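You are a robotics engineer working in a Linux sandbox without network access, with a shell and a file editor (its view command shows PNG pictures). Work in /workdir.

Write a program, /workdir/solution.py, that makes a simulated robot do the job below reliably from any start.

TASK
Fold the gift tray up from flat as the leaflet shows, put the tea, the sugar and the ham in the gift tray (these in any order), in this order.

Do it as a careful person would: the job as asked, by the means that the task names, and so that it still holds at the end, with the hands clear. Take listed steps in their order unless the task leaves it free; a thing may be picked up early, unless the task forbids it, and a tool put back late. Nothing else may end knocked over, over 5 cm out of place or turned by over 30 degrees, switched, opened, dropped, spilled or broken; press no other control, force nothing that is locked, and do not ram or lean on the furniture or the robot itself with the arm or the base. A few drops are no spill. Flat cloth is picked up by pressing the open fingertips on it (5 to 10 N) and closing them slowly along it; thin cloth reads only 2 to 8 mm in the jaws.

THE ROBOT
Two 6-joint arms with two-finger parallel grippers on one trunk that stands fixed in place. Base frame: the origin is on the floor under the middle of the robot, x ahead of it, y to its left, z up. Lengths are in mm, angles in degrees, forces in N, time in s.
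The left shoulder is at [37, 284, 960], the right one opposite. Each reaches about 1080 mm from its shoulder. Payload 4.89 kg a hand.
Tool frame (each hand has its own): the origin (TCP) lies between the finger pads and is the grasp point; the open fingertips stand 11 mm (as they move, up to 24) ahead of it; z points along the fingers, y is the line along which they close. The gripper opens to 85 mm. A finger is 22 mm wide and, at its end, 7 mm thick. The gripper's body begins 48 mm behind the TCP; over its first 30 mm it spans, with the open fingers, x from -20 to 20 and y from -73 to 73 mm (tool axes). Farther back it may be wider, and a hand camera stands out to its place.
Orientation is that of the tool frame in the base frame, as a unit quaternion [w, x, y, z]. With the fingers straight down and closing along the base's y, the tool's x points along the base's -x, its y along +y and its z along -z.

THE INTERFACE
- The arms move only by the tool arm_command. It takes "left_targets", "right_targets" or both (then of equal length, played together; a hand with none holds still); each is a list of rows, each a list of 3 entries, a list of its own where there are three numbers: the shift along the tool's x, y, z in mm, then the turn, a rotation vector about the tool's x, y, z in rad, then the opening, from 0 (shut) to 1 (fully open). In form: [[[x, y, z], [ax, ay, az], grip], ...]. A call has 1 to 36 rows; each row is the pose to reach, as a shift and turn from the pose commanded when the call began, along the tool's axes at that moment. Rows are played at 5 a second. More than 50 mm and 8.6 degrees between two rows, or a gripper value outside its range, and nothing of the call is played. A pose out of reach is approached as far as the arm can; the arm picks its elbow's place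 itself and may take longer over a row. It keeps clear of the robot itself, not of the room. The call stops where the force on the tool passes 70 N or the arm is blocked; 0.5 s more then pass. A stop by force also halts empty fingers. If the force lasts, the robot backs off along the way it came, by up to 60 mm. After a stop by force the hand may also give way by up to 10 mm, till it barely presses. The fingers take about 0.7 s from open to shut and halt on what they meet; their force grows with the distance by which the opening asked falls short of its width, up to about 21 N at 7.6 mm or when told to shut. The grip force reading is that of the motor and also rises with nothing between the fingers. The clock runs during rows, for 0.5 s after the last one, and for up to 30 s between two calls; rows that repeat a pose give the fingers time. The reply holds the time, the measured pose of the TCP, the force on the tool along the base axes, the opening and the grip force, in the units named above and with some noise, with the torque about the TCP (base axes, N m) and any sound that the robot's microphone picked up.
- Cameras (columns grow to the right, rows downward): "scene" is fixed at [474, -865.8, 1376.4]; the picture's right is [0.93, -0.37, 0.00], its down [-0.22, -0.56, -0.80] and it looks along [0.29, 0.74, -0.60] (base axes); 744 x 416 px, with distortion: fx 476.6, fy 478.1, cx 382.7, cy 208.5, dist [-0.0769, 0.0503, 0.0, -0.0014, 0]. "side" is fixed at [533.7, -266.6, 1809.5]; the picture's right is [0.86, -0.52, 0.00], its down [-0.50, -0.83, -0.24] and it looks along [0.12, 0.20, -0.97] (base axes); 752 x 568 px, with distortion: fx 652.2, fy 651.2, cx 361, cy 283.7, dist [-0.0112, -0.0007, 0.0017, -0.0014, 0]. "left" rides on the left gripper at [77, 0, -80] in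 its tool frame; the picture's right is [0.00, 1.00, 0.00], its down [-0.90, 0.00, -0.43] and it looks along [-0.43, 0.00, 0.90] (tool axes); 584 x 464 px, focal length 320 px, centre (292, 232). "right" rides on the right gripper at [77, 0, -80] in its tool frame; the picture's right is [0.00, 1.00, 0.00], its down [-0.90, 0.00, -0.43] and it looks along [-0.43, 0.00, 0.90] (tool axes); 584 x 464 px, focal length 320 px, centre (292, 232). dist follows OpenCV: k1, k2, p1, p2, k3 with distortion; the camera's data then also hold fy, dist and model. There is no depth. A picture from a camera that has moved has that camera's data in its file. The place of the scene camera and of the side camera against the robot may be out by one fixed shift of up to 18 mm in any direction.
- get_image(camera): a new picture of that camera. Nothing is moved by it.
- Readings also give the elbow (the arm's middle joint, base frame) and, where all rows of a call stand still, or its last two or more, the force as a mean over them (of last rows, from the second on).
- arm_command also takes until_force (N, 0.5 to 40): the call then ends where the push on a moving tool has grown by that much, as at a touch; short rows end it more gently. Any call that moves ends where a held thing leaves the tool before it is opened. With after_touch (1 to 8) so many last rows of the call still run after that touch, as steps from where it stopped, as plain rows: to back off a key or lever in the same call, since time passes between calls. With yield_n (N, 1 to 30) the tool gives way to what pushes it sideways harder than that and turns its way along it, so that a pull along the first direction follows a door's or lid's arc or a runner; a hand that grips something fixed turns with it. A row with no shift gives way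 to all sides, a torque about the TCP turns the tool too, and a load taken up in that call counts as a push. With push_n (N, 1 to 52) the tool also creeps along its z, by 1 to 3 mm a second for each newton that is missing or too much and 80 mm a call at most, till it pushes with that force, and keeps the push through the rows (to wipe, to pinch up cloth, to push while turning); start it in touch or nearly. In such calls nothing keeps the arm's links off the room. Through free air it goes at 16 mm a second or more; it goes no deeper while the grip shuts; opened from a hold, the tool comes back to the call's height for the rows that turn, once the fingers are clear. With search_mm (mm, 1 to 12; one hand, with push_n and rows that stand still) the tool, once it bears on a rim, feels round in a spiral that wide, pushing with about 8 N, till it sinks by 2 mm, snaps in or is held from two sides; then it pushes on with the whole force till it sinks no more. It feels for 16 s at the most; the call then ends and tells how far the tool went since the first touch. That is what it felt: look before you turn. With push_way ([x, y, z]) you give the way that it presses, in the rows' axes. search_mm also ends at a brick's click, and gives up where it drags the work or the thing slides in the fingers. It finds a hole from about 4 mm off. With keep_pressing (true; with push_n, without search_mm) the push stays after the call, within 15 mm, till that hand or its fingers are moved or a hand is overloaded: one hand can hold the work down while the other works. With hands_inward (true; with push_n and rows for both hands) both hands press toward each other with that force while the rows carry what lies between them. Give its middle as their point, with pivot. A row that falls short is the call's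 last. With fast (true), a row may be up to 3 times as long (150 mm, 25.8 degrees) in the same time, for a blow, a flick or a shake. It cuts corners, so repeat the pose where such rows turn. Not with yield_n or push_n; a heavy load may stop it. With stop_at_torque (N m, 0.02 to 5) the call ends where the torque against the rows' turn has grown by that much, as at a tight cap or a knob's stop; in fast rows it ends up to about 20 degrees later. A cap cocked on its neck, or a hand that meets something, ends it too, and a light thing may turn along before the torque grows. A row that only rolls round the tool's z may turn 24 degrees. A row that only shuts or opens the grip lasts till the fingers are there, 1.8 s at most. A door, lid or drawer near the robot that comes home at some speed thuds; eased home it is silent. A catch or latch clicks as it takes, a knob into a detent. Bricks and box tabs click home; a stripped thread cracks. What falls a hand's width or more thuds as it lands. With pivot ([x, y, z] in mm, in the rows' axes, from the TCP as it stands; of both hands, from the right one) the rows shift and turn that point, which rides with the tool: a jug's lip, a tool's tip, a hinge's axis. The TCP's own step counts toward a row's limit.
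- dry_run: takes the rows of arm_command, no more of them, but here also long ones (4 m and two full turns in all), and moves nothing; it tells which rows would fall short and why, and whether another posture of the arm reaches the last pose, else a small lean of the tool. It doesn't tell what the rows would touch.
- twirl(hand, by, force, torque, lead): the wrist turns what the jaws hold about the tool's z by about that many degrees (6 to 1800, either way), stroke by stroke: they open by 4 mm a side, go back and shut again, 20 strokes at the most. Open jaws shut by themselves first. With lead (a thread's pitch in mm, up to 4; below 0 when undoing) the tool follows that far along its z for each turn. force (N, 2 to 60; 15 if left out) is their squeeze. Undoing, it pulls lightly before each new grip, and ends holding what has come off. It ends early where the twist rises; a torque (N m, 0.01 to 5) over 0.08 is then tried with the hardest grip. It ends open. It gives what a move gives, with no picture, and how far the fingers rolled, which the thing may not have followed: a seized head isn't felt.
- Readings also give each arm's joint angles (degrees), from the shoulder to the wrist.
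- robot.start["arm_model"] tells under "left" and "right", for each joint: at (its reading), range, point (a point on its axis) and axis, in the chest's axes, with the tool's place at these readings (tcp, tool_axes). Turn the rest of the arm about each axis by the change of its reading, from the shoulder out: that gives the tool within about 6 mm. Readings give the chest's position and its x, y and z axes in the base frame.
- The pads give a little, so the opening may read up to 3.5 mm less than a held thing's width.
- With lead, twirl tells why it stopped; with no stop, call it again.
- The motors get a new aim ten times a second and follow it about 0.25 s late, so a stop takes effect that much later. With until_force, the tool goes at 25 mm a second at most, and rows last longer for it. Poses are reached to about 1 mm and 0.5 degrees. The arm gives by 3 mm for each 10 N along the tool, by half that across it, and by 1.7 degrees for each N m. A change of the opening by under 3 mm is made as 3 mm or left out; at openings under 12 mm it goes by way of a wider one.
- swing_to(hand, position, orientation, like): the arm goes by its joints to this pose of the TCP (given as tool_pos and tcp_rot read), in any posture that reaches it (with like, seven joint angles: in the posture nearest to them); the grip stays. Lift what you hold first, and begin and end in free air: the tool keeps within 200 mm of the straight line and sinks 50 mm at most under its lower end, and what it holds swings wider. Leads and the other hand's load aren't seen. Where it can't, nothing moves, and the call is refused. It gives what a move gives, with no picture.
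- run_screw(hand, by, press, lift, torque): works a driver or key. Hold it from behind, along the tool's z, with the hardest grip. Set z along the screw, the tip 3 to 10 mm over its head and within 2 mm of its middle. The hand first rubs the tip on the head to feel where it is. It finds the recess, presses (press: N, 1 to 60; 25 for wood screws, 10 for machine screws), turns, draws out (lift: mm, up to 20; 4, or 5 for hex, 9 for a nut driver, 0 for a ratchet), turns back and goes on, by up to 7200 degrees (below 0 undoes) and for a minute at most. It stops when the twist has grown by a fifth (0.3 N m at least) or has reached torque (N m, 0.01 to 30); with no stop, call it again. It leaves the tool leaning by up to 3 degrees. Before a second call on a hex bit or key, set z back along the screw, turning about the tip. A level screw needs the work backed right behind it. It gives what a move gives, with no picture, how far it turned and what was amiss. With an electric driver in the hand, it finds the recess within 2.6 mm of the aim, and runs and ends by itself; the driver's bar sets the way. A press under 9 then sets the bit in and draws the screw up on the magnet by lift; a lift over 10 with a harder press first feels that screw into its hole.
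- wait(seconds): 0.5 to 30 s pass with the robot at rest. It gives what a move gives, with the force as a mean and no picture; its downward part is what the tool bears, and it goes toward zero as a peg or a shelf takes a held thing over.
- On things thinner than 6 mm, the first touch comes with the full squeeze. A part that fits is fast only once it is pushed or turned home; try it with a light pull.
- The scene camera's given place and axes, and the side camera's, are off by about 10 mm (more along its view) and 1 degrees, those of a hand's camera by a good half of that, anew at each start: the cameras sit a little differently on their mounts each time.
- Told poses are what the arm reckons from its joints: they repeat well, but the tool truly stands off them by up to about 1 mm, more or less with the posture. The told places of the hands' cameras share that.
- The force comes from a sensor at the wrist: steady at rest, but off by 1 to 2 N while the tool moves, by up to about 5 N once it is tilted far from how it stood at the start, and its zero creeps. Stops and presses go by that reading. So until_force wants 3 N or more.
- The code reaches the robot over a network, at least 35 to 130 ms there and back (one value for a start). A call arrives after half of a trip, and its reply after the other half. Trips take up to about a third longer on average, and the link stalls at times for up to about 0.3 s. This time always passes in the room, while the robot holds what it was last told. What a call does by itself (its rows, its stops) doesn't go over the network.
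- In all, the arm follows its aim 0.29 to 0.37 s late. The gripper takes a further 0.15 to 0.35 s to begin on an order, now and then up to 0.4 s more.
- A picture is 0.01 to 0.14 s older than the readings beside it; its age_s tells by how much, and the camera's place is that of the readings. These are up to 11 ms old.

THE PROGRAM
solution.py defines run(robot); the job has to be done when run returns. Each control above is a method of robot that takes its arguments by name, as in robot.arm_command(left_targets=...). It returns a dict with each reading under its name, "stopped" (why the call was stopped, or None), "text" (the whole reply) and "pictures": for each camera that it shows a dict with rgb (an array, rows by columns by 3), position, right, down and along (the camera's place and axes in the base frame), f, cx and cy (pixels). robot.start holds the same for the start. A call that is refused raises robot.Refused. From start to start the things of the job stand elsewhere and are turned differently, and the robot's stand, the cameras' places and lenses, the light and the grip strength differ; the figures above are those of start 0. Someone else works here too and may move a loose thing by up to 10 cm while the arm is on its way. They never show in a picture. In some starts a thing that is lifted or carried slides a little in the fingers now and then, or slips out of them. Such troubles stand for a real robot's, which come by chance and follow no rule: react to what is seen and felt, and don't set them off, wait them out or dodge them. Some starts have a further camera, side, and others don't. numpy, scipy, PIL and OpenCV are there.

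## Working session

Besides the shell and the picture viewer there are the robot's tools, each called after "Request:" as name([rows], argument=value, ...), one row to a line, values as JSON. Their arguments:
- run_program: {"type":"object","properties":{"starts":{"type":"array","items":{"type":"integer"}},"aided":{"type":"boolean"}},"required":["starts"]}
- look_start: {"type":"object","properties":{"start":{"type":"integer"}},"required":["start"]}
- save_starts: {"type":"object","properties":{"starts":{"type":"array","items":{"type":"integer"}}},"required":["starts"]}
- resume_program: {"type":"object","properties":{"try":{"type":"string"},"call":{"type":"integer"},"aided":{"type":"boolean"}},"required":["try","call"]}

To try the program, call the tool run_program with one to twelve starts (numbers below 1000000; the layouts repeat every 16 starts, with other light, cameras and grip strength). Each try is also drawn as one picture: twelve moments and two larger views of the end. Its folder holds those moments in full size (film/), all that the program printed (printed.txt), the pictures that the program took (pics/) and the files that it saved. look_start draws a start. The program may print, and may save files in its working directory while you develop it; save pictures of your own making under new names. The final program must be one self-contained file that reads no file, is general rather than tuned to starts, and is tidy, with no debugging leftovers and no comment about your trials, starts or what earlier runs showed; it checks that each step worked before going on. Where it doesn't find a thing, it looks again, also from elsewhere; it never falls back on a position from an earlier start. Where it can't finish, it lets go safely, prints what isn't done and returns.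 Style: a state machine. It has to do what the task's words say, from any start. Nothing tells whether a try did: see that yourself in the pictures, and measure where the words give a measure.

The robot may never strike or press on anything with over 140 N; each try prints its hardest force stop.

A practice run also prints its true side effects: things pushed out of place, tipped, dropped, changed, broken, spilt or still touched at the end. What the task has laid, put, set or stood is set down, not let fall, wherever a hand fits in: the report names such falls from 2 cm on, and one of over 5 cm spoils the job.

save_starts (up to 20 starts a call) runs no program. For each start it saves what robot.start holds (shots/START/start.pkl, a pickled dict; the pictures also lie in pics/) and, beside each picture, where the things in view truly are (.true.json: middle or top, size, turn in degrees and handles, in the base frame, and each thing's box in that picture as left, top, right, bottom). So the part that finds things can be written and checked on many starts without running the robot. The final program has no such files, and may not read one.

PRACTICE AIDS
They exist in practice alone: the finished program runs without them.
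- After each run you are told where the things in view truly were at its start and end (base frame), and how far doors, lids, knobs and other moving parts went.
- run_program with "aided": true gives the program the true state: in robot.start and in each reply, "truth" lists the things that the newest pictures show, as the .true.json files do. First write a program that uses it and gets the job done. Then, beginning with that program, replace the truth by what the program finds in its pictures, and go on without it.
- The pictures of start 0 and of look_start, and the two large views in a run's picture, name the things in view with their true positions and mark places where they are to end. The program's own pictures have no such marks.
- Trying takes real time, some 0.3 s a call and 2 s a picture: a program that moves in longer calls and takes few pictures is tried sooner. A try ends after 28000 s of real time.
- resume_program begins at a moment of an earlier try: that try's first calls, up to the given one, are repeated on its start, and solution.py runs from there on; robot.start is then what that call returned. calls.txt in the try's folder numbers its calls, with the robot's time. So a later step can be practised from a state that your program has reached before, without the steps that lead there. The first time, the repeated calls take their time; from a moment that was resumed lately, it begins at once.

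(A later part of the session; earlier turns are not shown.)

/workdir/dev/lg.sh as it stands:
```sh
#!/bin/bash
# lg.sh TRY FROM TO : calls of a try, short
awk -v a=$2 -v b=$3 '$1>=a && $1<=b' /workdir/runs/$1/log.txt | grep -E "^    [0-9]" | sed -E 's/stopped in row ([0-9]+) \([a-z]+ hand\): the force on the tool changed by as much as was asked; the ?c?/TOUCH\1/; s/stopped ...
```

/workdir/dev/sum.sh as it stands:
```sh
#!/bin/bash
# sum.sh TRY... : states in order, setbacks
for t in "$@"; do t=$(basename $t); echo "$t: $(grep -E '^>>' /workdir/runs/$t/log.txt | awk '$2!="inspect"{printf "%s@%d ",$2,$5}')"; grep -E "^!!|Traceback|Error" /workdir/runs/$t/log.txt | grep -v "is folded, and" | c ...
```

Request:
run_program(starts=[23,24,19], aided=true)

```text
start 23: the program ran to its end; ended at 945 s after 448 calls; force stops 1, the hardest at 70 N; side effects: none; picture: runs/047_start23/film.png
truly, at the start (base frame, mm): gift tray middle [773.0, 26.0, 741.0], turned -101.0 degrees; tea middle [889.0, 367.0, 750.0], turned 179.0 degrees; gift tray inside top [777.0, 25.0, 743.0], turned -101.0 degrees; sugar middle [723.0, -334.0, 750.0], turned 2.0 degrees; ham middle [810.0, -284.0, 751.0], turned -43.0 degrees; gift tray left front ear middle [707.0, 175.0, 741.0], turned to 0.0 degrees (shut 90.0, open 0.0); gift tray front wall middle [680.0, 44.0, 741.0], turned to 0.0 degrees (shut 90.0, open 0.0); gift tray right inner wall middle [736.0, -168.0, 741.0], turned to 0.0 degrees (shut 90.0, open 0.0); gift tray right front ear middle [656.0, -89.0, 741.0], turned to 0.0 degrees (shut 90.0, open 0.0); gift tray right wall top middle [741.0, -138.0, 741.0], turned to 0.0 degrees (shut 90.0, open 0.0); gift tray left outer wall middle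 [798.0, 159.0, 741.0], turned to 0.0 degrees (shut 90.0, open 0.0); gift tray right outer wall middle [747.0, -108.0, 741.0], turned to 0.0 degrees (shut 90.0, open 0.0); gift tray left wall top middle [804.0, 190.0, 741.0], turned to 0.0 degrees (shut 90.0, open 0.0); gift tray left inner wall middle [810.0, 220.0, 741.0], turned to 0.0 degrees (shut 90.0, open 0.0); gift tray right back ear middle [839.0, -124.0, 741.0], turned to 0.0 degrees (shut 90.0, open 0.0); gift tray left back ear middle [889.0, 141.0, 741.0], turned to 0.0 degrees (shut 90.0, open 0.0)
truly, at the end (base frame, mm): gift tray middle [743.0, 0.0, 741.0], turned 90.0 degrees; tea middle [741.0, 39.0, 753.0], turned -179.0 degrees; gift tray inside top [739.0, 0.0, 743.0], turned 90.0 degrees; sugar middle [775.0, -32.0, 753.0], turned 90.0 degrees; ham middle [715.0, -34.0, 754.0], turned -43.0 degrees; gift tray right wall top middle [743.0, 105.0, 796.0], turned to 94.4 degrees (shut 90.0, open 0.0); gift tray right back ear middle [706.0, 105.0, 768.0], turned to 89.6 degrees (shut 90.0, open 0.0); gift tray left wall top middle [743.0, -105.0, 796.0], turned to 94.8 degrees (shut 90.0, open 0.0); gift tray left back ear middle [706.0, -105.0, 768.0], turned to 89.6 degrees (shut 90.0, open 0.0); gift tray right outer wall middle [743.0, 109.0, 769.0], turned to 89.5 degrees (shut 90.0, open 0.0); gift tray left outer wall middle [743.0, -108.0, 769.0], turned to 89.5 degrees (shut 90.0, open 0.0); gift tray right inner wall middle [743.0, 102.0, 769.0], turned to 84.8 degrees (shut 90.0, open 0.0); gift tray left inner wall middle [743.0, -101.0, 769.0], turned to 84.5 degrees (shut 90.0, open 0.0); gift tray right front ear middle [780.0, 105.0, 768.0], turned to 89.6 degrees (shut 90.0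, open 0.0); gift tray left front ear middle [780.0, -105.0, 768.0], turned to 89.6 degrees (shut 90.0, open 0.0); gift tray back wall middle [676.0, 0.0, 769.0], turned to 89.5 degrees (shut 90.0, open 0.0)
truly, parts that move: gift tray left front ear turns from 90 (shut) to 0 (open) degrees: 0 at the start, -61.2 to 153 on the way, 89.6 at the end; gift tray front wall turns from 90 (shut) to 0 (open) degrees: 0 at the start, 0 to 155.5 on the way, 89.4 at the end; gift tray right inner wall turns from 90 (shut) to 0 (open) degrees: 0 at the start, 0 to 100.8 on the way, 84.8 at the end; gift tray right front ear turns from 90 (shut) to 0 (open) degrees: 0 at the start, -61.2 to 150.6 on the way, 89.6 at the end; gift tray right wall top turns from 90 (shut) to 0 (open) degrees: 0 at the start, 0 to 99.2 on the way, 94.4 at the end; gift tray left outer wall turns from 90 (shut) to 0 (open) degrees: 0 at the start, 0 to 90.5 on the way, 89.5 at the end; gift tray right outer wall turns from 90 (shut) to 0 (open) degrees: 0 at the start, 0 to 90.5 on the way, 89.5 at the end; gift tray left wall top turns from 90 (shut) to 0 (open) degrees: 0 at the start, 0 to 98.7 on the way, 94.8 at the end
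Setback at the step 'slide': the blank has moved
Setback at the step 'long_wall': the tray has moved
Setback at the step 'carry': the wall isn't between the fingers
Setback at the step 'ears': the card isn't felt where it was seen
Setback at the step 'outer_wall': the tray has moved
Setback at the step 'roll': the tray has moved
Setback at the step 'roll': stopped in row 22 (left hand): the force on the tool passed its limit at 70 N (the readings are from after the stop); the 
Setback at the step 'pack': the tea is no longer there
The gift tray is folded, and the tea, the sugar and the ham are in it.

start 24: the program ran to its end; ended at 1082 s after 516 calls; force stops 0; side effects: none; picture: runs/047_start24/film.png
truly, at the start (base frame, mm): gift tray middle [822.0, -199.0, 741.0], turned -102.0 degrees; tea middle [793.0, 188.0, 750.0], turned -97.0 degrees; gift tray inside top [826.0, -200.0, 743.0], turned -102.0 degrees; sugar middle [651.0, -233.0, 750.0], turned -93.0 degrees; ham middle [623.0, -343.0, 751.0], turned 31.0 degrees; gift tray right front ear middle [703.0, -311.0, 741.0], turned to 0.0 degrees (shut 90.0, open 0.0); gift tray right inner wall middle [780.0, -392.0, 741.0], turned to 0.0 degrees (shut 90.0, open 0.0); gift tray right wall top middle [787.0, -362.0, 741.0], turned to 0.0 degrees (shut 90.0, open 0.0); gift tray right outer wall middle [793.0, -332.0, 741.0], turned to 0.0 degrees (shut 90.0, open 0.0); gift tray front wall middle [730.0, -179.0, 741.0], turned to 0.0 degrees (shut 90.0, open 0.0); gift tray left front ear middle [760.0, -48.0, 741.0], turned to 0.0 degrees (shut 90.0, open 0.0); gift tray right back ear middle [884.0, -350.0, 741.0], turned to 0.0 degrees (shut 90.0, open 0.0)
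truly, at the end (base frame, mm): gift tray middle [693.0, 30.0, 741.0], turned 89.0 degrees; tea middle [694.0, 69.0, 753.0], turned -179.0 degrees; gift tray inside top [689.0, 30.0, 743.0], turned 89.0 degrees; sugar middle [722.0, -2.0, 753.0], turned -91.0 degrees; ham middle [666.0, -2.0, 754.0], turned 45.0 degrees; gift tray left wall top middle [692.0, -75.0, 796.0], turned to 94.3 degrees (shut 90.0, open 0.0); gift tray right wall top middle [694.0, 135.0, 796.0], turned to 94.7 degrees (shut 90.0, open 0.0); gift tray left back ear middle [655.0, -74.0, 768.0], turned to 89.6 degrees (shut 90.0, open 0.0); gift tray right back ear middle [657.0, 136.0, 768.0], turned to 89.6 degrees (shut 90.0, open 0.0); gift tray left outer wall middle [692.0, -78.0, 769.0], turned to 89.5 degrees (shut 90.0, open 0.0); gift tray right outer wall middle [694.0, 139.0, 769.0], turned to 89.5 degrees (shut 90.0, open 0.0); gift tray left inner wall middle [692.0, -71.0, 769.0], turned to 85.0 degrees (shut 90.0, open 0.0); gift tray right inner wall middle [694.0, 132.0, 769.0], turned to 84.5 degrees (shut 90.0, open 0.0); gift tray left front ear middle [729.0, -75.0, 768.0], turned to 89.6 degrees (shut 90.0, open 0.0); gift tray right front ear middle [731.0, 135.0, 768.0], turned to 89.6 degrees (shut 90.0, open 0.0); gift tray back wall middle [626.0, 31.0, 769.0], turned to 89.5 degrees (shut 90.0, open 0.0)
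truly, parts that move: gift tray right front ear turns from 90 (shut) to 0 (open) degrees: 0 at the start, -49.3 to 150.5 on the way, 89.6 at the end; gift tray right inner wall turns from 90 (shut) to 0 (open) degrees: 0 at the start, 0 to 100 on the way, 84.5 at the end; gift tray right wall top turns from 90 (shut) to 0 (open) degrees: 0 at the start, 0 to 98.6 on the way, 94.7 at the end; gift tray right outer wall turns from 90 (shut) to 0 (open) degrees: 0 at the start, 0 to 90.5 on the way, 89.5 at the end; gift tray front wall turns from 90 (shut) to 0 (open) degrees: 0 at the start, 0 to 152 on the way, 89.7 at the end; gift tray left front ear turns from 90 (shut) to 0 (open) degrees: 0 at the start, -49.3 to 152 on the way, 89.6 at the end; gift tray right back ear turns from 90 (shut) to 0 (open) degrees: 0 at the start, -44.1 to 152.7 on the way, 89.6 at the end; gift tray back wall turns from 90 (shut) to 0 (open) degrees: 0 at the start, 0 to 150.7 on the way, 89.5 at the end
Setback at the step 'clear': the sugar isn't held
Setback at the step 'slide': the blank has moved
Setback at the step 'long_wall': the tray has moved
Setback at the step 'carry': the wall isn't between the fingers
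Setback at the step 'ears': the tray has moved
Setback at the step 'outer_wall': the card isn't felt where it was seen
Setback at the step 'roll': the tray has moved
The gift tray is folded, and the tea, the sugar and the ham are in it.

start 19: the program ran to its end; ended at 924 s after 456 calls; force stops 0; side effects: none; picture: runs/047_start19/film.png
truly, at the start (base frame, mm): gift tray middle [566.0, 41.0, 741.0], turned 59.0 degrees; tea middle [522.0, 345.0, 750.0], turned 43.0 degrees; gift tray inside top [563.0, 43.0, 743.0], turned 59.0 degrees; sugar middle [721.0, -347.0, 750.0], turned -138.0 degrees; ham middle [604.0, -303.0, 751.0], turned -123.0 degrees; gift tray right back ear middle [557.0, 204.0, 741.0], turned to 0.0 degrees (shut 90.0, open 0.0); gift tray right outer wall middle [637.0, 157.0, 741.0], turned to 0.0 degrees (shut 90.0, open 0.0); gift tray right wall top middle [653.0, 183.0, 741.0], turned to 0.0 degrees (shut 90.0, open 0.0); gift tray right inner wall middle [669.0, 209.0, 741.0], turned to 0.0 degrees (shut 90.0, open 0.0); gift tray back wall middle [486.0, 90.0, 741.0], turned to 0.0 degrees (shut 90.0, open 0.0); gift tray right front ear middle [716.0, 107.0, 741.0], turned to 0.0 degrees (shut 90.0, open 0.0); gift tray front wall middle [647.0, -8.0, 741.0], turned to 0.0 degrees (shut 90.0, open 0.0); gift tray left back ear middle [417.0, -26.0, 741.0], turned to 0.0 degrees (shut 90.0, open 0.0); gift tray left outer wall middle [495.0, -76.0, 741.0], turned to 0.0 degrees (shut 90.0, open 0.0); gift tray left front ear middle [575.0, -123.0, 741.0], turned to 0.0 degrees (shut 90.0, open 0.0); gift tray left inner wall middle [464.0, -128.0, 741.0], turned to 0.0 degrees (shut 90.0, open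 0.0)
truly, at the end (base frame, mm): gift tray middle [545.0, 3.0, 741.0], turned -90.0 degrees; tea middle [545.0, 41.0, 753.0], turned 0.0 degrees; gift tray inside top [549.0, 3.0, 743.0], turned -90.0 degrees; sugar middle [573.0, -32.0, 753.0], turned -91.0 degrees; ham middle [515.0, -36.0, 754.0], turned -59.0 degrees; gift tray left wall top middle [545.0, 108.0, 796.0], turned to 94.7 degrees (shut 90.0, open 0.0); gift tray right wall top middle [545.0, -103.0, 796.0], turned to 94.5 degrees (shut 90.0, open 0.0); gift tray left outer wall middle [545.0, 111.0, 769.0], turned to 89.5 degrees (shut 90.0, open 0.0); gift tray left front ear middle [508.0, 108.0, 768.0], turned to 89.6 degrees (shut 90.0, open 0.0); gift tray right outer wall middle [545.0, -106.0, 769.0], turned to 89.5 degrees (shut 90.0, open 0.0); gift tray right front ear middle [508.0, -103.0, 768.0], turned to 89.6 degrees (shut 90.0, open 0.0); gift tray left inner wall middle [545.0, 104.0, 769.0], turned to 84.5 degrees (shut 90.0, open 0.0); gift tray right inner wall middle [545.0, -99.0, 769.0], turned to 84.7 degrees (shut 90.0, open 0.0); gift tray left back ear middle [582.0, 108.0, 768.0], turned to 89.6 degrees (shut 90.0, open 0.0); gift tray right back ear middle [582.0, -103.0, 768.0], turned to 89.6 degrees (shut 90.0, open 0.0); gift tray front wall middle [478.0, 3.0, 769.0], turned to 89.8 degrees (shut 90.0, open 0.0)
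truly, parts that move: gift tray right back ear turns from 90 (shut) to 0 (open) degrees: 0 at the start, -51.6 to 151.3 on the way, 89.6 at the end; gift tray right outer wall turns from 90 (shut) to 0 (open) degrees: 0 at the start, 0 to 90.5 on the way, 89.5 at the end; gift tray right wall top turns from 90 (shut) to 0 (open) degrees: 0 at the start, 0 to 98.6 on the way, 94.5 at the end; gift tray right inner wall turns from 90 (shut) to 0 (open) degrees: 0 at the start, 0 to 99.3 on the way, 84.7 at the end; gift tray back wall turns from 90 (shut) to 0 (open) degrees: 0 at the start, 0 to 152.7 on the way, 89.4 at the end; gift tray right front ear turns from 90 (shut) to 0 (open) degrees: 0 at the start, -50.2 to 152.9 on the way, 89.6 at the end; gift tray front wall turns from 90 (shut) to 0 (open) degrees: 0 at the start, 0 to 152.3 on the way, 89.8 at the end; gift tray left back ear turns from 90 (shut) to 0 (open) degrees: 0 at the start, -51.6 to 149.2 on the way, 89.6 at the end
Setback at the step 'slide': the blank has moved
Setback at the step 'long_wall': the tray has moved
Setback at the step 'ears': the tray has moved
Setback at the step 'outer_wall': the tray has moved
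Setback at the step 'roll': the card isn't felt where it was seen
Setback at the step 'pack': the ham is no longer there
The gift tray is folded, and the tea, the sugar and the ham are in it.
```

```bash
cd /workdir; dev/sum.sh $(ls runs | tail -3) | cut -c1-520
```

```text
047_start19: survey@0 calibrate@6 slide@45 slide@61 slide@74 long_wall@89 long_wall@102 carry@126 carry@139 long_wall@148 ears@167 ears@181 ears@202 carry@225 outer_wall@234 outer_wall@247 carry@263 outer_wall@273 carry@291 roll@300 roll@312 roll@341 pack@368 pack@391 pack@409 pack@431 
!! SHIFT slide [78.1  5.7  0. ]
!! Setback at the step 'slide': the blank has moved
!! SHIFT long_wall [-74.7 -58.9   0. ]
!! Setback at the step 'long_wall': the tray has moved
!! SHIFT carry [-19.6 -83.7   0. ]
!! SHIFT ears [88.8 28.3  0. ]
!! Setback at the step 'ears': the tray has moved
!! SHIFT outer_wall [-62.3  44.3   0. ]
!! Setback at the step 'outer_wall': the tray has moved
!! SHIFT roll [42.3 66.8  0. ]
!! Setback at the step 'roll': the card isn't felt where it was seen
!! SHIFT pack [78.7 -0.4  0. ]
!! SHIFT tea [48.8  8.4  0. ]
!! SHIFT ham [-65.5  32.3   0. ]
!! Setback at the step 'pack': the ham is no longer there
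!! SHIFT sugar [-13.3 -62.6   0. ]
047_start23: survey@0 calibrate@6 slide@45 slide@63 long_wall@76 long_wall@93 carry@115 carry@126 long_wall@134 ears@156 ears@166 ears@186 carry@209 outer_wall@218 outer_wall@231 carry@247 outer_wall@256 carry@272 roll@280 roll@296 roll@322 roll@343 pack@368 pack@383 pack@406 pack@426 
!! SHIFT slide [24.5 82.2  0. ]
!! Setback at the step 'slide': the blank has moved
!! SHIFT long_wall [-65.5  60.7   0. ]
!! Setback at the step 'long_wall': the tray has moved
!! SHIFT carry [ 73.4 -60.1   0. ]
!! Setback at the step 'carry': the wall isn't between the fingers
!! SHIFT ears [ 54.5 -66.    0. ]
!! Setback at the step 'ears': the card isn't felt where it was seen
!! SHIFT outer_wall [-50.6   5.7   0. ]
!! Setback at the step 'outer_wall': the tray has moved
!! SHIFT roll [63.4 11.9  0. ]
!! Setback at the step 'roll': the tray has moved
!! Setback at the step 'roll': stopped in row 22 (left hand): the force on the tool passed its limit at 70 N (the readings are from after the stop); the commanded pose is
!! SHIFT pack [-28.3  46.9   0. ]
!! SHIFT tea [-50.4  83.1   0. ]
!! Setback at the step 'pack': the tea is no longer there
!! SHIFT ham [10.5 89.6  0. ]
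!! SHIFT sugar [ 4.3 55.1  0. ]
047_start24: survey@0 calibrate@6 clear@47 clear@68 clear@86 slide@100 slide@116 slide@131 long_wall@144 long_wall@159 carry@180 carry@190 long_wall@199 ears@221 ears@236 ears@260 carry@282 outer_wall@290 outer_wall@302 carry@318 outer_wall@326 carry@341 roll@349 carry@363 outer_wall@371 carry@387 roll@395 roll@422 pack@449 pack@468 pack@494 
!! SHIFT tea [64.6 29.5  0. ]
!! SHIFT sugar [30.6 42.7  0. ]
!! Setback at the step 'clear': the sugar isn't held
!! SHIFT slide [46.7 65.5  0. ]
!! Setback at the step 'slide': the blank has moved
!! SHIFT long_wall [  7.2 -48.6   0. ]
!! Setback at the step 'long_wall': the tray has moved
!! SHIFT carry [72.8 45.6  0. ]
!! Setback at the step 'carry': the wall isn't between the fingers
!! SHIFT ears [-58.6  51.    0. ]
!! Setback at the step 'ears': the tray has moved
!! SHIFT outer_wall [ 36.7 -47.3   0. ]
!! Setback at the step 'outer_wall': the card isn't felt where it was seen
!! SHIFT roll [  3.8 -70.9   0. ]
!! Setback at the step 'roll': the tray has moved
!! SHIFT pack [-29.5  48.9   0. ]
!! SHIFT ham [ 54.9 -25.8   0. ]
```

```bash
cd /workdir; dev/lg.sh 047_start23 297 322 215
```

```text
 297 t643 r5 [749.1 -56.9 842.1] F[0.8 1. 0.1] w0.0 w 90 88 |l e 90 90 o 46 1 1 |r e 92 88 o 46 1 1 | 741 0 741 90.0 
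 298 t648 r21 [749.4 -57.1 766.8] F[0.4 0.7 1. ] w0.0 f4.0 TOUCH21w 90 88 |l e 90 90 o 46 1 1 |r e 92 88 o 46 1 1 | 741 0 741 90.0 
 299 t650 r4 [749.2 -57.1 766.3] F[-6.4 -2. 24.2] w0.0 f25 w 90 88 |l e 90 90 o 46 1 1 |r e 92 88 o 46 1 1 | 741 0 741 90.0 
 300 t653 l8 [767.9 84. 939.9] F[-0.3 0.4 -0.1] w0.0 w 90 88 |l e 90 90 o 46 1 1 |r e 92 88 o 46 1 1 | 741 0 741 90.0 
 301 picture left
 302 t655 l7 [738.9 268.7 810.9] F[-0.3 0.1 0.4] w70.0 w 90 88 |l e 90 90 o 46 1 1 |r e 92 88 o 46 1 1 | 741 0 741 90.0 
 303 t661 l18 [740.4 153.9 857.8] F[-0.1 1.2 0.3] w70.0 w 90 88 |l e 90 90 o 46 1 1 |r e 92 90 o 89 4 3 | 742 0 741 90.0 
 304 t664 l14 [740.7 99.3 819.4] F[-1.2 1.3 2.3] w70.8 w 90 88 |l e 90 90 o 46 1 1 |r e 92 90 o 90 69 12 | 742 0 741 90.0 
 305 t669 l20 [740. 95.4 789.5] F[-0.2 -1.1 3.6] w35.5 w 90 88 |l e 90 90 o 46 1 1 |r e 91 90 o 90 99 42 | 742 0 741 90.0 
 306 t675 w 90 88 |l e 90 90 o 46 1 1 |r e 90 90 o 90 99 42 | 742 0 741 90.0 
 307 t682 l30 [740.3 104.7 773.4] F[0.4 3.2 2.4] w9.6 heard: click, click w 89 88 |l e 90 90 o 46 1 1 |r e 90 90 o 90 80 101 | 742 0 741 90.0 
 308 t690 l7 [740.5 104.7 771.6] F[-2.3 4.1 9.6] w9.2 w 90 88 |l e 90 90 o 46 1 1 |r e 90 90 o 90 80 101 | 742 0 741 90.0 
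 309 t692 l6 [740.2 103.5 772. ] F[ 0. -0.4 0.2] w30.4 w 90 88 |l e 90 90 o 46 1 1 |r e 90 90 o 90 80 99 | 742 0 741 90.0 
 310 t693 l4 [740.5 104. 841.7] F[-0.2 0. -0.3] w30.4 w 90 88 |l e 90 90 o 46 1 1 |r e 90 90 o 90 80 99 | 742 0 741 90.0 
 311 t694 l1 [742.9 103.6 843.9] F[-0.2 0. -0.1] w30.4 w 90 88 |l e 90 90 o 46 1 1 |r e 90 90 o 90 80 99 | 742 0 741 90.0 
 312 t696 l1 [742.5 100.2 843.1] F[0. 0.1 0. ] w0.0 w 90 88 |l e 90 90 o 46 1 1 |r e 90 90 o 90 80 99 | 742 0 741 90.0 
 313 t698 l10 [742.7 100.1 823.1] F[-0.5 -0.2 2.3] w0.0 f4.0 TOUCH10 w 90 88 |l e 90 90 o 46 1 1 |r e 90 90 o 90 80 99 | 742 0 741 90.0 
 314 t700 l6 [742.8 99.2 820.9] F[-4.9 1.2 21.2] w0.0 f22 w 90 88 |l e 90 90 o 46 1 1 |r e 90 90 o 90 94 85 | 742 0 741 90.0 
 315 t701 l1 [741.9 100.9 831.4] F[-0.3 0.1 -0.4] w0.0 w 90 88 |l e 90 90 o 46 1 1 |r e 90 90 o 90 94 85 | 742 0 741 90.0 
 316 t702 l1 [743.2 100.7 842.7] F[-0.3 -0.2 -0.6] w0.0 w 90 88 |l e 90 90 o 46 1 1 |r e 90 90 o 90 94 85 | 742 0 741 90.0 
 317 t704 l3 [742.8 101. 899.2] F[ 0. -0.4 -0.2] w0.0 w 90 88 |l e 90 90 o 46 1 1 |r e 90 90 o 90 94 85 | 742 0 741 90.0 
 318 t706 l7 [607.6 339.2 954.7] F[ 0.1 -0.5 0.5] w0.0 w 90 88 |l e 90 90 o 46 1 1 |r e 90 90 o 90 94 85 | 742 0 741 90.0 
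 319 t708 r6 [748.9 -56.7 886.3] F[ 0.4 1.3 -1. ] w0.0 w 90 88 |l e 90 90 o 46 1 1 |r e 90 90 o 90 94 85 | 742 0 741 90.0 
 320 t709 r1 [749. -56.8 898.9] F[ 0.6 0.9 -0.5] w0.0 w 90 88 |l e 90 90 o 46 1 1 |r e 90 90 o 90 94 85 | 742 0 741 90.0 
 321 t710 r3 [760.8 -1.2 990.6] F[ 0.6 0.3 -0.6] w0.0 w 90 88 |l e 90 90 o 46 1 1 |r e 90 90 o 90 94 85 | 742 0 741 90.0 
 322 picture right
```

```bash
cd /workdir; dev/lg.sh 047_start24 72 86 80; dev/lg.sh 047_start24 350 358 170; grep "== inspect" runs/047_start24/log.txt | sed -n '22,25p' | cut -c1-200
```

```text
 72 t118 r1 [ 681.9 -191. 804.6] F[-0.2 -1.1 0.8] w84.8 w 0 0 |l e 0 0 o 0 -0 -0
 73 picture right
 74 t120 r4 [ 681.5 -191.4 886.2] F[ 0.3 0.1 -0.2] w84.8 w 0 0 |l e 0 0 o 0 -0 -
 75 t121 r5 [ 650.8 -233.8 805.4] F[ 0.2 -0.4 1.1] w84.8 w 0 0 |l e 0 0 o 0 -0 -
 76 picture right
 77 t122 r1 [ 652.2 -234.4 794.6] F[0.2 0.3 0.6] w84.8 w 0 0 |l e 0 0 o 0 -0 -0 
 78 t125 r8 [ 652.3 -234.6 764.8] F[-0.4 0.3 1.4] w84.8 f4 w 0 0 |l e 0 0 o 0 -0
 79 t127 r2 [ 652.3 -234.6 764.9] F[-0.3 0.4 1.4] w60.2 w 0 0 |l e 0 0 o 0 -0 -0
 80 t128 r2 [ 651.4 -234.6 799.8] F[-0.1 -0.6 0.4] w53.1 LEFT2r 0 0 |l e 0 0 o 0
 81 t129 r1 [ 651.1 -233.6 799.8] F[-0.1 -1. 0.2] w53.1 w 0 0 |l e 0 0 o 0 -0 -0
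 82 t130 r2 [ 651.1 -233.5 799.8] F[ 0.1 -0.8 0.6] w62.4 w 0 0 |l e 0 0 o 0 -0 -
 83 t132 r4 [ 651.1 -233.9 894.1] F[ 0.4 -0.7 0.3] w62.4 w 0 0 |l e 0 0 o 0 -0 -
 84 t135 r9 [ 557.3 -540.2 954.2] F[0. 0.4 0.5] w0.0 w 0 0 |l e 0 0 o 0 -0 -0 |r
 85 t138 r12 [ 839. -202.7 990.7] F[ 0.4 -0.6 0.8] w0.0 w 0 0 |l e 0 0 o 0 -0 -0
 86 picture right
 350 t733 l8 [557.4 298.7 954.3] F[ 0.6 -0.5 0.9] w0.0 w 90 89 |l e 90 89 o 46 1 1 |r e 90 88 o 45 1 1 | 693 29 741 89.0 
 351 t735 r9 [712.6 -95.7 841.7] F[-0.4 0.4 -0.5] w0.0 w 90 89 |l e 90 89 o 46 1 1 |r e 90 88 o 45 1 1 | 693 29 741 89.0 
 352 t740 r21 [712.3 -95.8 769.3] F[0. 0.2 1. ] w0.0 f4.0 TOUCH19w 90 90 |l e 90 90 o 7 1 1 |r e 90 88 o 45 1 1 | 693 29 742 89.0 
 353 t741 r4 [712.4 -95.4 766.6] F[-9. -2.9 24.7] w0.0 f25 w 90 92 |l e 90 92 o 0 1 1 |r e 90 88 o 45 1 1 | 695 30 742 89.0 
 354 t745 l8 [709.9 46.2 940.4] F[ 0.5 -0.3 0.6] w0.0 w 90 92 |l e 90 92 o 0 1 1 |r e 90 88 o 45 1 1 | 695 30 742 88.0 
 355 picture left
 356 t747 r6 [714.1 -93.9 886.9] F[ 0.2 -0.8 -0.7] w0.0 w 90 91 |l e 90 89 o 12 1 1 |r e 90 88 o 45 1 1 | 695 29 741 88.0 
 357 t748 r1 [712.7 -96.2 897.8] F[ 0.3 -0.5 -0.8] w0.0 w 90 91 |l e 90 89 o 12 1 1 |r e 90 88 o 45 1 1 | 695 29 741 88.0 
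 358 t750 l9 [556.3 298.2 954.4] F[ 0.5 -0.9 1.2] w0.0 r9 [ 556.9 -382. 955.1] F[ 0.1 0.2 -0.4] w0.0 w 90 91 |l e 90 89 o 12 1 1 |r e 90 88 o 45 1 1 | 695 29 741 88.0 
== inspect: tray [694.5  29.9 740.4] -2.2 edge 557 -0.6 u 30 w [92, 92] e [88, 88, 88, 88] [('raised', 45), ('flat', 15)]   -> carry 
== inspect: tray [667.   28.7 740.4] -29.1 edge 557 -0.6 u 30 w [92, 92] e [88, 88, 88, 88] [('raised', 45), ('flat', 15)]   -> outer_wall 
== inspect: tray [667.2  28.6 740.4] -28.8 edge 557 -0.6 u 30 w [92, 92] e [88, 88, 88, 88] [('raised', 45), ('raised', 45)]   -> carry 
== inspect: tray [692.1  29.9 740.4] -1.2 edge 557 -0.6 u 30 w [92, 92] e [88, 88, 88, 88] [('raised', 45), ('raised', 45)]   -> roll 
```

```bash
cd /workdir; ls; ls dev dev/p; wc -l dev/p/*.py; grep -n "passed its limit" runs/047_start23/log.txt | head; ls runs/047_start23
```

```text
__pycache__
dev
pics
runs
shots
solution.py
start0
tab.py
v
dev:
e1.py
e10.py
e11.py
e12.py
e13.py
e14.py
e15.py
e16.py
e17.py
e18.py
e19.py
e2.py
e20.py
e3.py
e4.py
e5.py
e6.py
e7.py
e8.py
e9.py
ed.py
fold0.py
fold1.py
fold2.py
jumps.py
lg.sh
lib0.py
load.py
mk.sh
mont.py
p
rect.py
res.sh
rolls.sh
st.sh
sum.sh
tf.py

dev/p:
a_head.py
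b_arms.py
c_eyes.py
d_job.py
t_gather.py
x_drop.py
x_dry.py
x_map.py
x_shift.py
x_short.py
x_show.py
x_stop.py
x_t.py
x_t2.py
y_res.py
z_dbg.py
  158 dev/p/a_head.py
  124 dev/p/b_arms.py
  376 dev/p/c_eyes.py
  726 dev/p/d_job.py
   18 dev/p/t_gather.py
   16 dev/p/x_drop.py
   13 dev/p/x_dry.py
   23 dev/p/x_map.py
   18 dev/p/x_shift.py
    8 dev/p/x_short.py
    6 dev/p/x_show.py
    1 dev/p/x_stop.py
   17 dev/p/x_t.py
   13 dev/p/x_t2.py
    1 dev/p/y_res.py
   81 dev/p/z_dbg.py
 1599 total
429:    335 t752 r30 [ 742.9 -103.9  775.9] F[ 0.4 -0.9 -0.4] w14.4 stopped in row 22 (left hand): the force on the tool passed its limit at 70 N (the reading heard: click, click w 90 88 |l e 90 90 o 90 80 100 |r e 90 90 o 90 94 85 | 743 0 741 90.0 
430:!! Setback at the step 'roll': stopped in row 22 (left hand): the force on the tool passed its limit at 70 N (the readings are from after the stop); the commanded pose is now the measured one
calls.txt
film
film.png
log.txt
pics
pics.pkl
printed.txt
solution.py
states.txt
```

```bash
cd /workdir; cat dev/p/a_head.py dev/p/b_arms.py
```

```text
"""Fold a gift tray from its flat blank, then put the tea, the sugar and the ham in it.

The blank is slid to the table's front edge, so that a finger can get under its flaps.
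One hand holds the base down while the other folds: long walls, ears, outer end walls,
and last the inner end walls, whose tabs are pressed into their slots.  After every step
a hand camera measures the tray, and what it shows chooses the next state.

Lengths are in mm, angles in degrees, forces in N.
"""
from collections import Counter, namedtuple

import cv2
import numpy as np
from scipy.optimize import least_squares
from scipy.spatial.transform import Rotation

X, Y, Z = np.eye(3)
HANDS = ("left", "right")
SIDE = {"left": 1, "right": -1}
HAND = {1: "left", -1: "right"}
OTHER = {"left": "right", "right": "left"}

# The robot.
ARM_BASE = {"left": np.array([60.0, 420.0, 960.0]), "right": np.array([60.0, -420.0, 960.0])}
WRIST_BEHIND_TCP, WRIST_ASIDE, WRIST_LINK, EASY_SPAN = 242.0, 134.0, 100.0, 795.0
FULL_OPENING = 85.0
FINGER_HALF_WIDTH = 11.0
CAMERA_OFFSET = np.array([77.0, 0.0, -80.0])
ROWS_PER_CALL = 36

# The blank, in its own frame: u runs along it, v across it, both from its middle.
CARD = 3.0
BASE_U, BASE_V = 108.0, 66.5
GOLD_U, GOLD_V = 86.3, 53.0
WALL, WALL_TOP, INNER_WALL = 55.0, 7.0, 54.0
EAR_U = 105.0
EAR_OUTLINE = np.array([(0, 2), (62.5, 2), (62.5, 36.5), (38, 50.5), (0, 52.5)])
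BLANK_OUTLINE = np.array([(227, 62), (168, 120), (-168, 120), (-227, 62),
                          (-227, -62), (-168, -120), (168, -120), (227, -62)], float)
FRONT, BACK = 1, -1

# The goods: size (length, width, height), tint and least brightness against the table top,
# the side that the jaws span, and the place (u, v) in the tray.
Kind = namedtuple("Kind", "size tint spread darkest span place")
GOODS = {
    "tea": Kind((88, 50, 21), (0.15, 0.02), (0.075, 0.07), -0.35, 50, (38, 0)),
    "ham": Kind((52, 52, 23), (-0.60, -0.25), (0.38, 0.30), -1.4, 52, (-36, 28)),
    "sugar": Kind((60, 44, 21), (0.42, -0.33), (0.14, 0.17), -1.2, 60, (-33, -30)),
}


class Setback(Exception):
    """A step didn't go as planned; the job looks again and tries anew."""


# ------------------------------------------------------------------------------- geometry

Pose = namedtuple("Pose", "position axes opening")


def cos(angle):
    return np.cos(np.radians(angle))


def sin(angle):
    return np.sin(np.radians(angle))


def heading(angle):
    return np.array([cos(angle), sin(angle), 0.0])


def bearing(vector):
    return np.degrees(np.arctan2(vector[1], vector[0]))


def wrap(angle, period=360.0):
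    return (angle + period / 2) % period - period / 2


def spin(axis, angle):
    return Rotation.from_rotvec(np.radians(angle) * axis / np.linalg.norm(axis)).as_matrix()


def upright(yaw):
    """Tool axes with the fingers straight down; at yaw 0 the camera is on the robot's side."""
    return spin(Z, yaw) @ np.diag([-1.0, 1.0, -1.0])


def leaning(yaw, toward, angle):
    """Upright tool axes, with the wrist then tipped toward a level direction."""
    return spin(np.cross(Z, toward), angle) @ upright(yaw)


def tip_reach(opening):
    """How far the fingertips stand ahead of the TCP."""
    return np.interp(opening, [0, 20, 40, 60, 75, 85], [23.7, 23.7, 22.2, 18.7, 14.6, 10.8])


def tips_at(point, axes, opening=0.0):
    """The pose that has the middle of the fingertips at a point."""
    return Pose(point - tip_reach(opening) * axes[:, 2], axes, opening)


def nail_at(point, axes):
    """The pose that has the shut fingertips' edge, the one away from the camera, at a point."""
    return tips_at(point + FINGER_HALF_WIDTH * axes[:, 0], axes)


def raised(pose, by):
    return pose._replace(position=pose.position + by * Z)


def swung(pose, pivot, rotation):
    return Pose(pivot + rotation @ (pose.position - pivot), rotation @ pose.axes, pose.opening)


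def yaw_of(pose):
    return bearing(-pose.axes[:, 0])


def span(hand, pose):
    """How far the arm's two long links have to stretch for a pose."""
    wrist = pose.position - WRIST_BEHIND_TCP * pose.axes[:, 2] - ARM_BASE[hand]
    return np.hypot(np.sqrt(max(wrist[:2] @ wrist[:2] - WRIST_ASIDE ** 2, 0)) - WRIST_LINK, wrist[2])


def within_reach(hand, pose, pivot, axis=None):
    """The pose, tipped about the pivot toward the arm's base as far as the reach asks."""
    best_axis = np.cross(Z, ARM_BASE[hand] - pivot)
    axis = best_axis if axis is None else np.copysign(1, axis @ best_axis) * axis
    choices = [swung(pose, pivot, spin(axis, angle)) for angle in range(0, 31, 3)]
    return next((choice for choice in choices if span(hand, choice) < EASY_SPAN), choices[-1])


class Frame:
    """A level frame on the table top; at yaw 0, u points to the left and v to the robot."""

    def __init__(self, origin, yaw):
        self.origin = np.array(origin, float)
        self.yaw = yaw
        self.U, self.V = heading(yaw + 90), heading(yaw + 180)

    def at(self, u, v, z=0.0):
        return self.origin + np.multiply.outer(u, self.U) + np.multiply.outer(v, self.V) + z * Z

    def local(self, points):
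        offset = np.asarray(points) - self.origin
        return offset @ self.U, offset @ self.V

    def toward(self, goal, share, turn):
        return Frame(self.origin + share * (goal - self.origin), self.yaw + share * turn)

    def near(self, other, distance, angle):
        return (np.linalg.norm((self.origin - other.origin)[:2]) < distance
                and abs(wrap(self.yaw - other.yaw, 180)) < angle)


# --------------------------------------------------------------------------------- motion

class Arms:
    """Plays paths of poses on one arm or both, and keeps the latest readings."""

    def __init__(self, robot):
        self.robot = robot
        self.reply = robot.start
        self.clicks = 0
        self.aim = {hand: self.measured(hand, min(self.width(hand), FULL_OPENING)) for hand in HANDS}

    def position(self, hand):
        return np.array(self.reply[hand + "_tool_pos"], float)

    def axes(self, hand):
        w, x, y, z = self.reply[hand + "_tcp_rot"]
        return Rotation.from_quat([x, y, z, w]).as_matrix()

    def force(self, hand):
        return np.array(self.reply[hand + "_ft_force"], float)

    def width(self, hand):
        return float(self.reply[hand + "_width"])

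    def measured(self, hand, opening):
        return Pose(self.position(hand), self.axes(hand), opening)

    def tips(self, hand):
        return self.position(hand) + tip_reach(self.width(hand)) * self.axes(hand)[:, 2]

    def take_aim_from_readings(self, hand):
        self.aim[hand] = self.measured(hand, self.aim[hand].opening)

    def subdivide(self, paths, step, turn):
        """Cuts the hands' paths into equally many rows of at most that step and turn."""
        rows = {hand: [] for hand in paths}
        last = {hand: self.aim[hand] for hand in paths}
        for k in range(max(map(len, paths.values()))):
            goal = {hand: path[min(k, len(path) - 1)] for hand, path in paths.items()}
            shift = {hand: goal[hand].position - last[hand].position for hand in paths}
            twist = {hand: Rotation.from_matrix(last[hand].axes.T @ goal[hand].axes).as_rotvec()
                     for hand in paths}
            need = max(max(np.linalg.norm(shift[hand]) / step, np.degrees(np.linalg.norm(twist[hand])) / turn)
                       for hand in paths)
            count = max(1, int(np.ceil(need - 1e-6)))
            for hand in paths:
                for share in np.arange(1, count + 1) / count:
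                    axes = last[hand].axes @ Rotation.from_rotvec(share * twist[hand]).as_matrix()
                    rows[hand].append(Pose(last[hand].position + share * shift[hand], axes, goal[hand].opening))
            last = goal
        return rows

    def targets(self, hand, poses):
        position, axes, _ = self.aim[hand]
        return [[(axes.T @ (pose.position - position)).tolist(),
                 Rotation.from_matrix(axes.T @ pose.axes).as_rotvec().tolist(),
                 float(np.clip(pose.opening / FULL_OPENING, 0, 1))] for pose in poses]

    def play(self, paths, step=40.0, turn=8.0, **options):
        """Plays the paths; returns whether a touch that was asked for ended them."""
        while paths:
            rows = self.subdivide(paths, step, turn)
            batch = {hand: poses[:ROWS_PER_CALL] for hand, poses in rows.items()}
            targets = {hand + "_targets": self.targets(hand, poses) for hand, poses in batch.items()}
            self.reply = self.robot.arm_command(**targets, **options)
            self.clicks += sum(line.count("click") for line in self.reply["text"].splitlines()
                               if line.startswith("heard"))
            stopped = self.reply["stopped"] or ("out of reach" in self.reply["text"] and "a pose is out of reach")
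            for hand, poses in batch.items():
                self.aim[hand] = poses[-1]
                if stopped or "push_n" in options:
                    self.take_aim_from_readings(hand)
            if not stopped:
                played = ROWS_PER_CALL
            elif "until_force" in options and "as much as was asked" in stopped:
                return True
            elif "held thing left" in stopped:
                # Card that slides off the fingers is no trouble, and a hold is checked by its width.
                played = max(1, int(next(word for word in stopped.split() if word.isdigit())) - 1)
            else:
                raise Setback(stopped)
            paths = {hand: poses[played:] for hand, poses in rows.items() if poses[played:]}
        return False

    def go(self, hand, path, **options):
        return self.play({hand: path}, **options)

    def fly(self, paths, step=40.0):
        """Plays paths that end in free air, and makes sure that the hands get there."""
        self.play(paths, step)
        for _ in range(3):
            astray = [hand for hand in paths if self.miss(hand, paths[hand][-1]) > 1.5]
            if not astray:
                return
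            for hand in astray:
                self.take_aim_from_readings(hand)
            self.play({hand: paths[hand][-1:] for hand in astray}, step)
        if any(self.miss(hand, paths[hand][-1]) > 4 for hand in paths):
            for hand in paths:
                self.take_aim_from_readings(hand)
            raise Setback("a pose is out of reach")

    def miss(self, hand, pose):
        twist = Rotation.from_matrix(self.axes(hand).T @ pose.axes).magnitude()
        return max(np.linalg.norm(self.position(hand) - pose.position), 1.5 * np.degrees(twist))

    def set_opening(self, hand, opening):
        self.go(hand, [self.aim[hand]._replace(opening=opening)] * 2)

    def touch(self, hand, pose, force=4.0):
        """Comes down to a pose, ever more slowly; returns whether something was met."""
        room = self.aim[hand].position[2] - pose.position[2]
        return self.go(hand, [raised(pose, by) for by in range(16, -1, -2) if by < room], step=5.0,
                       until_force=force)

    def press(self, hand, force, rows=4):
        """Presses straight down, and keeps pressing till that hand moves again."""
        self.go(hand, [self.aim[hand]] * rows, push_n=force, keep_pressing=True,
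                push_way=(self.aim[hand].axes.T @ -Z).tolist())

    def wait(self, seconds):
        self.reply = self.robot.wait(seconds=seconds)
```

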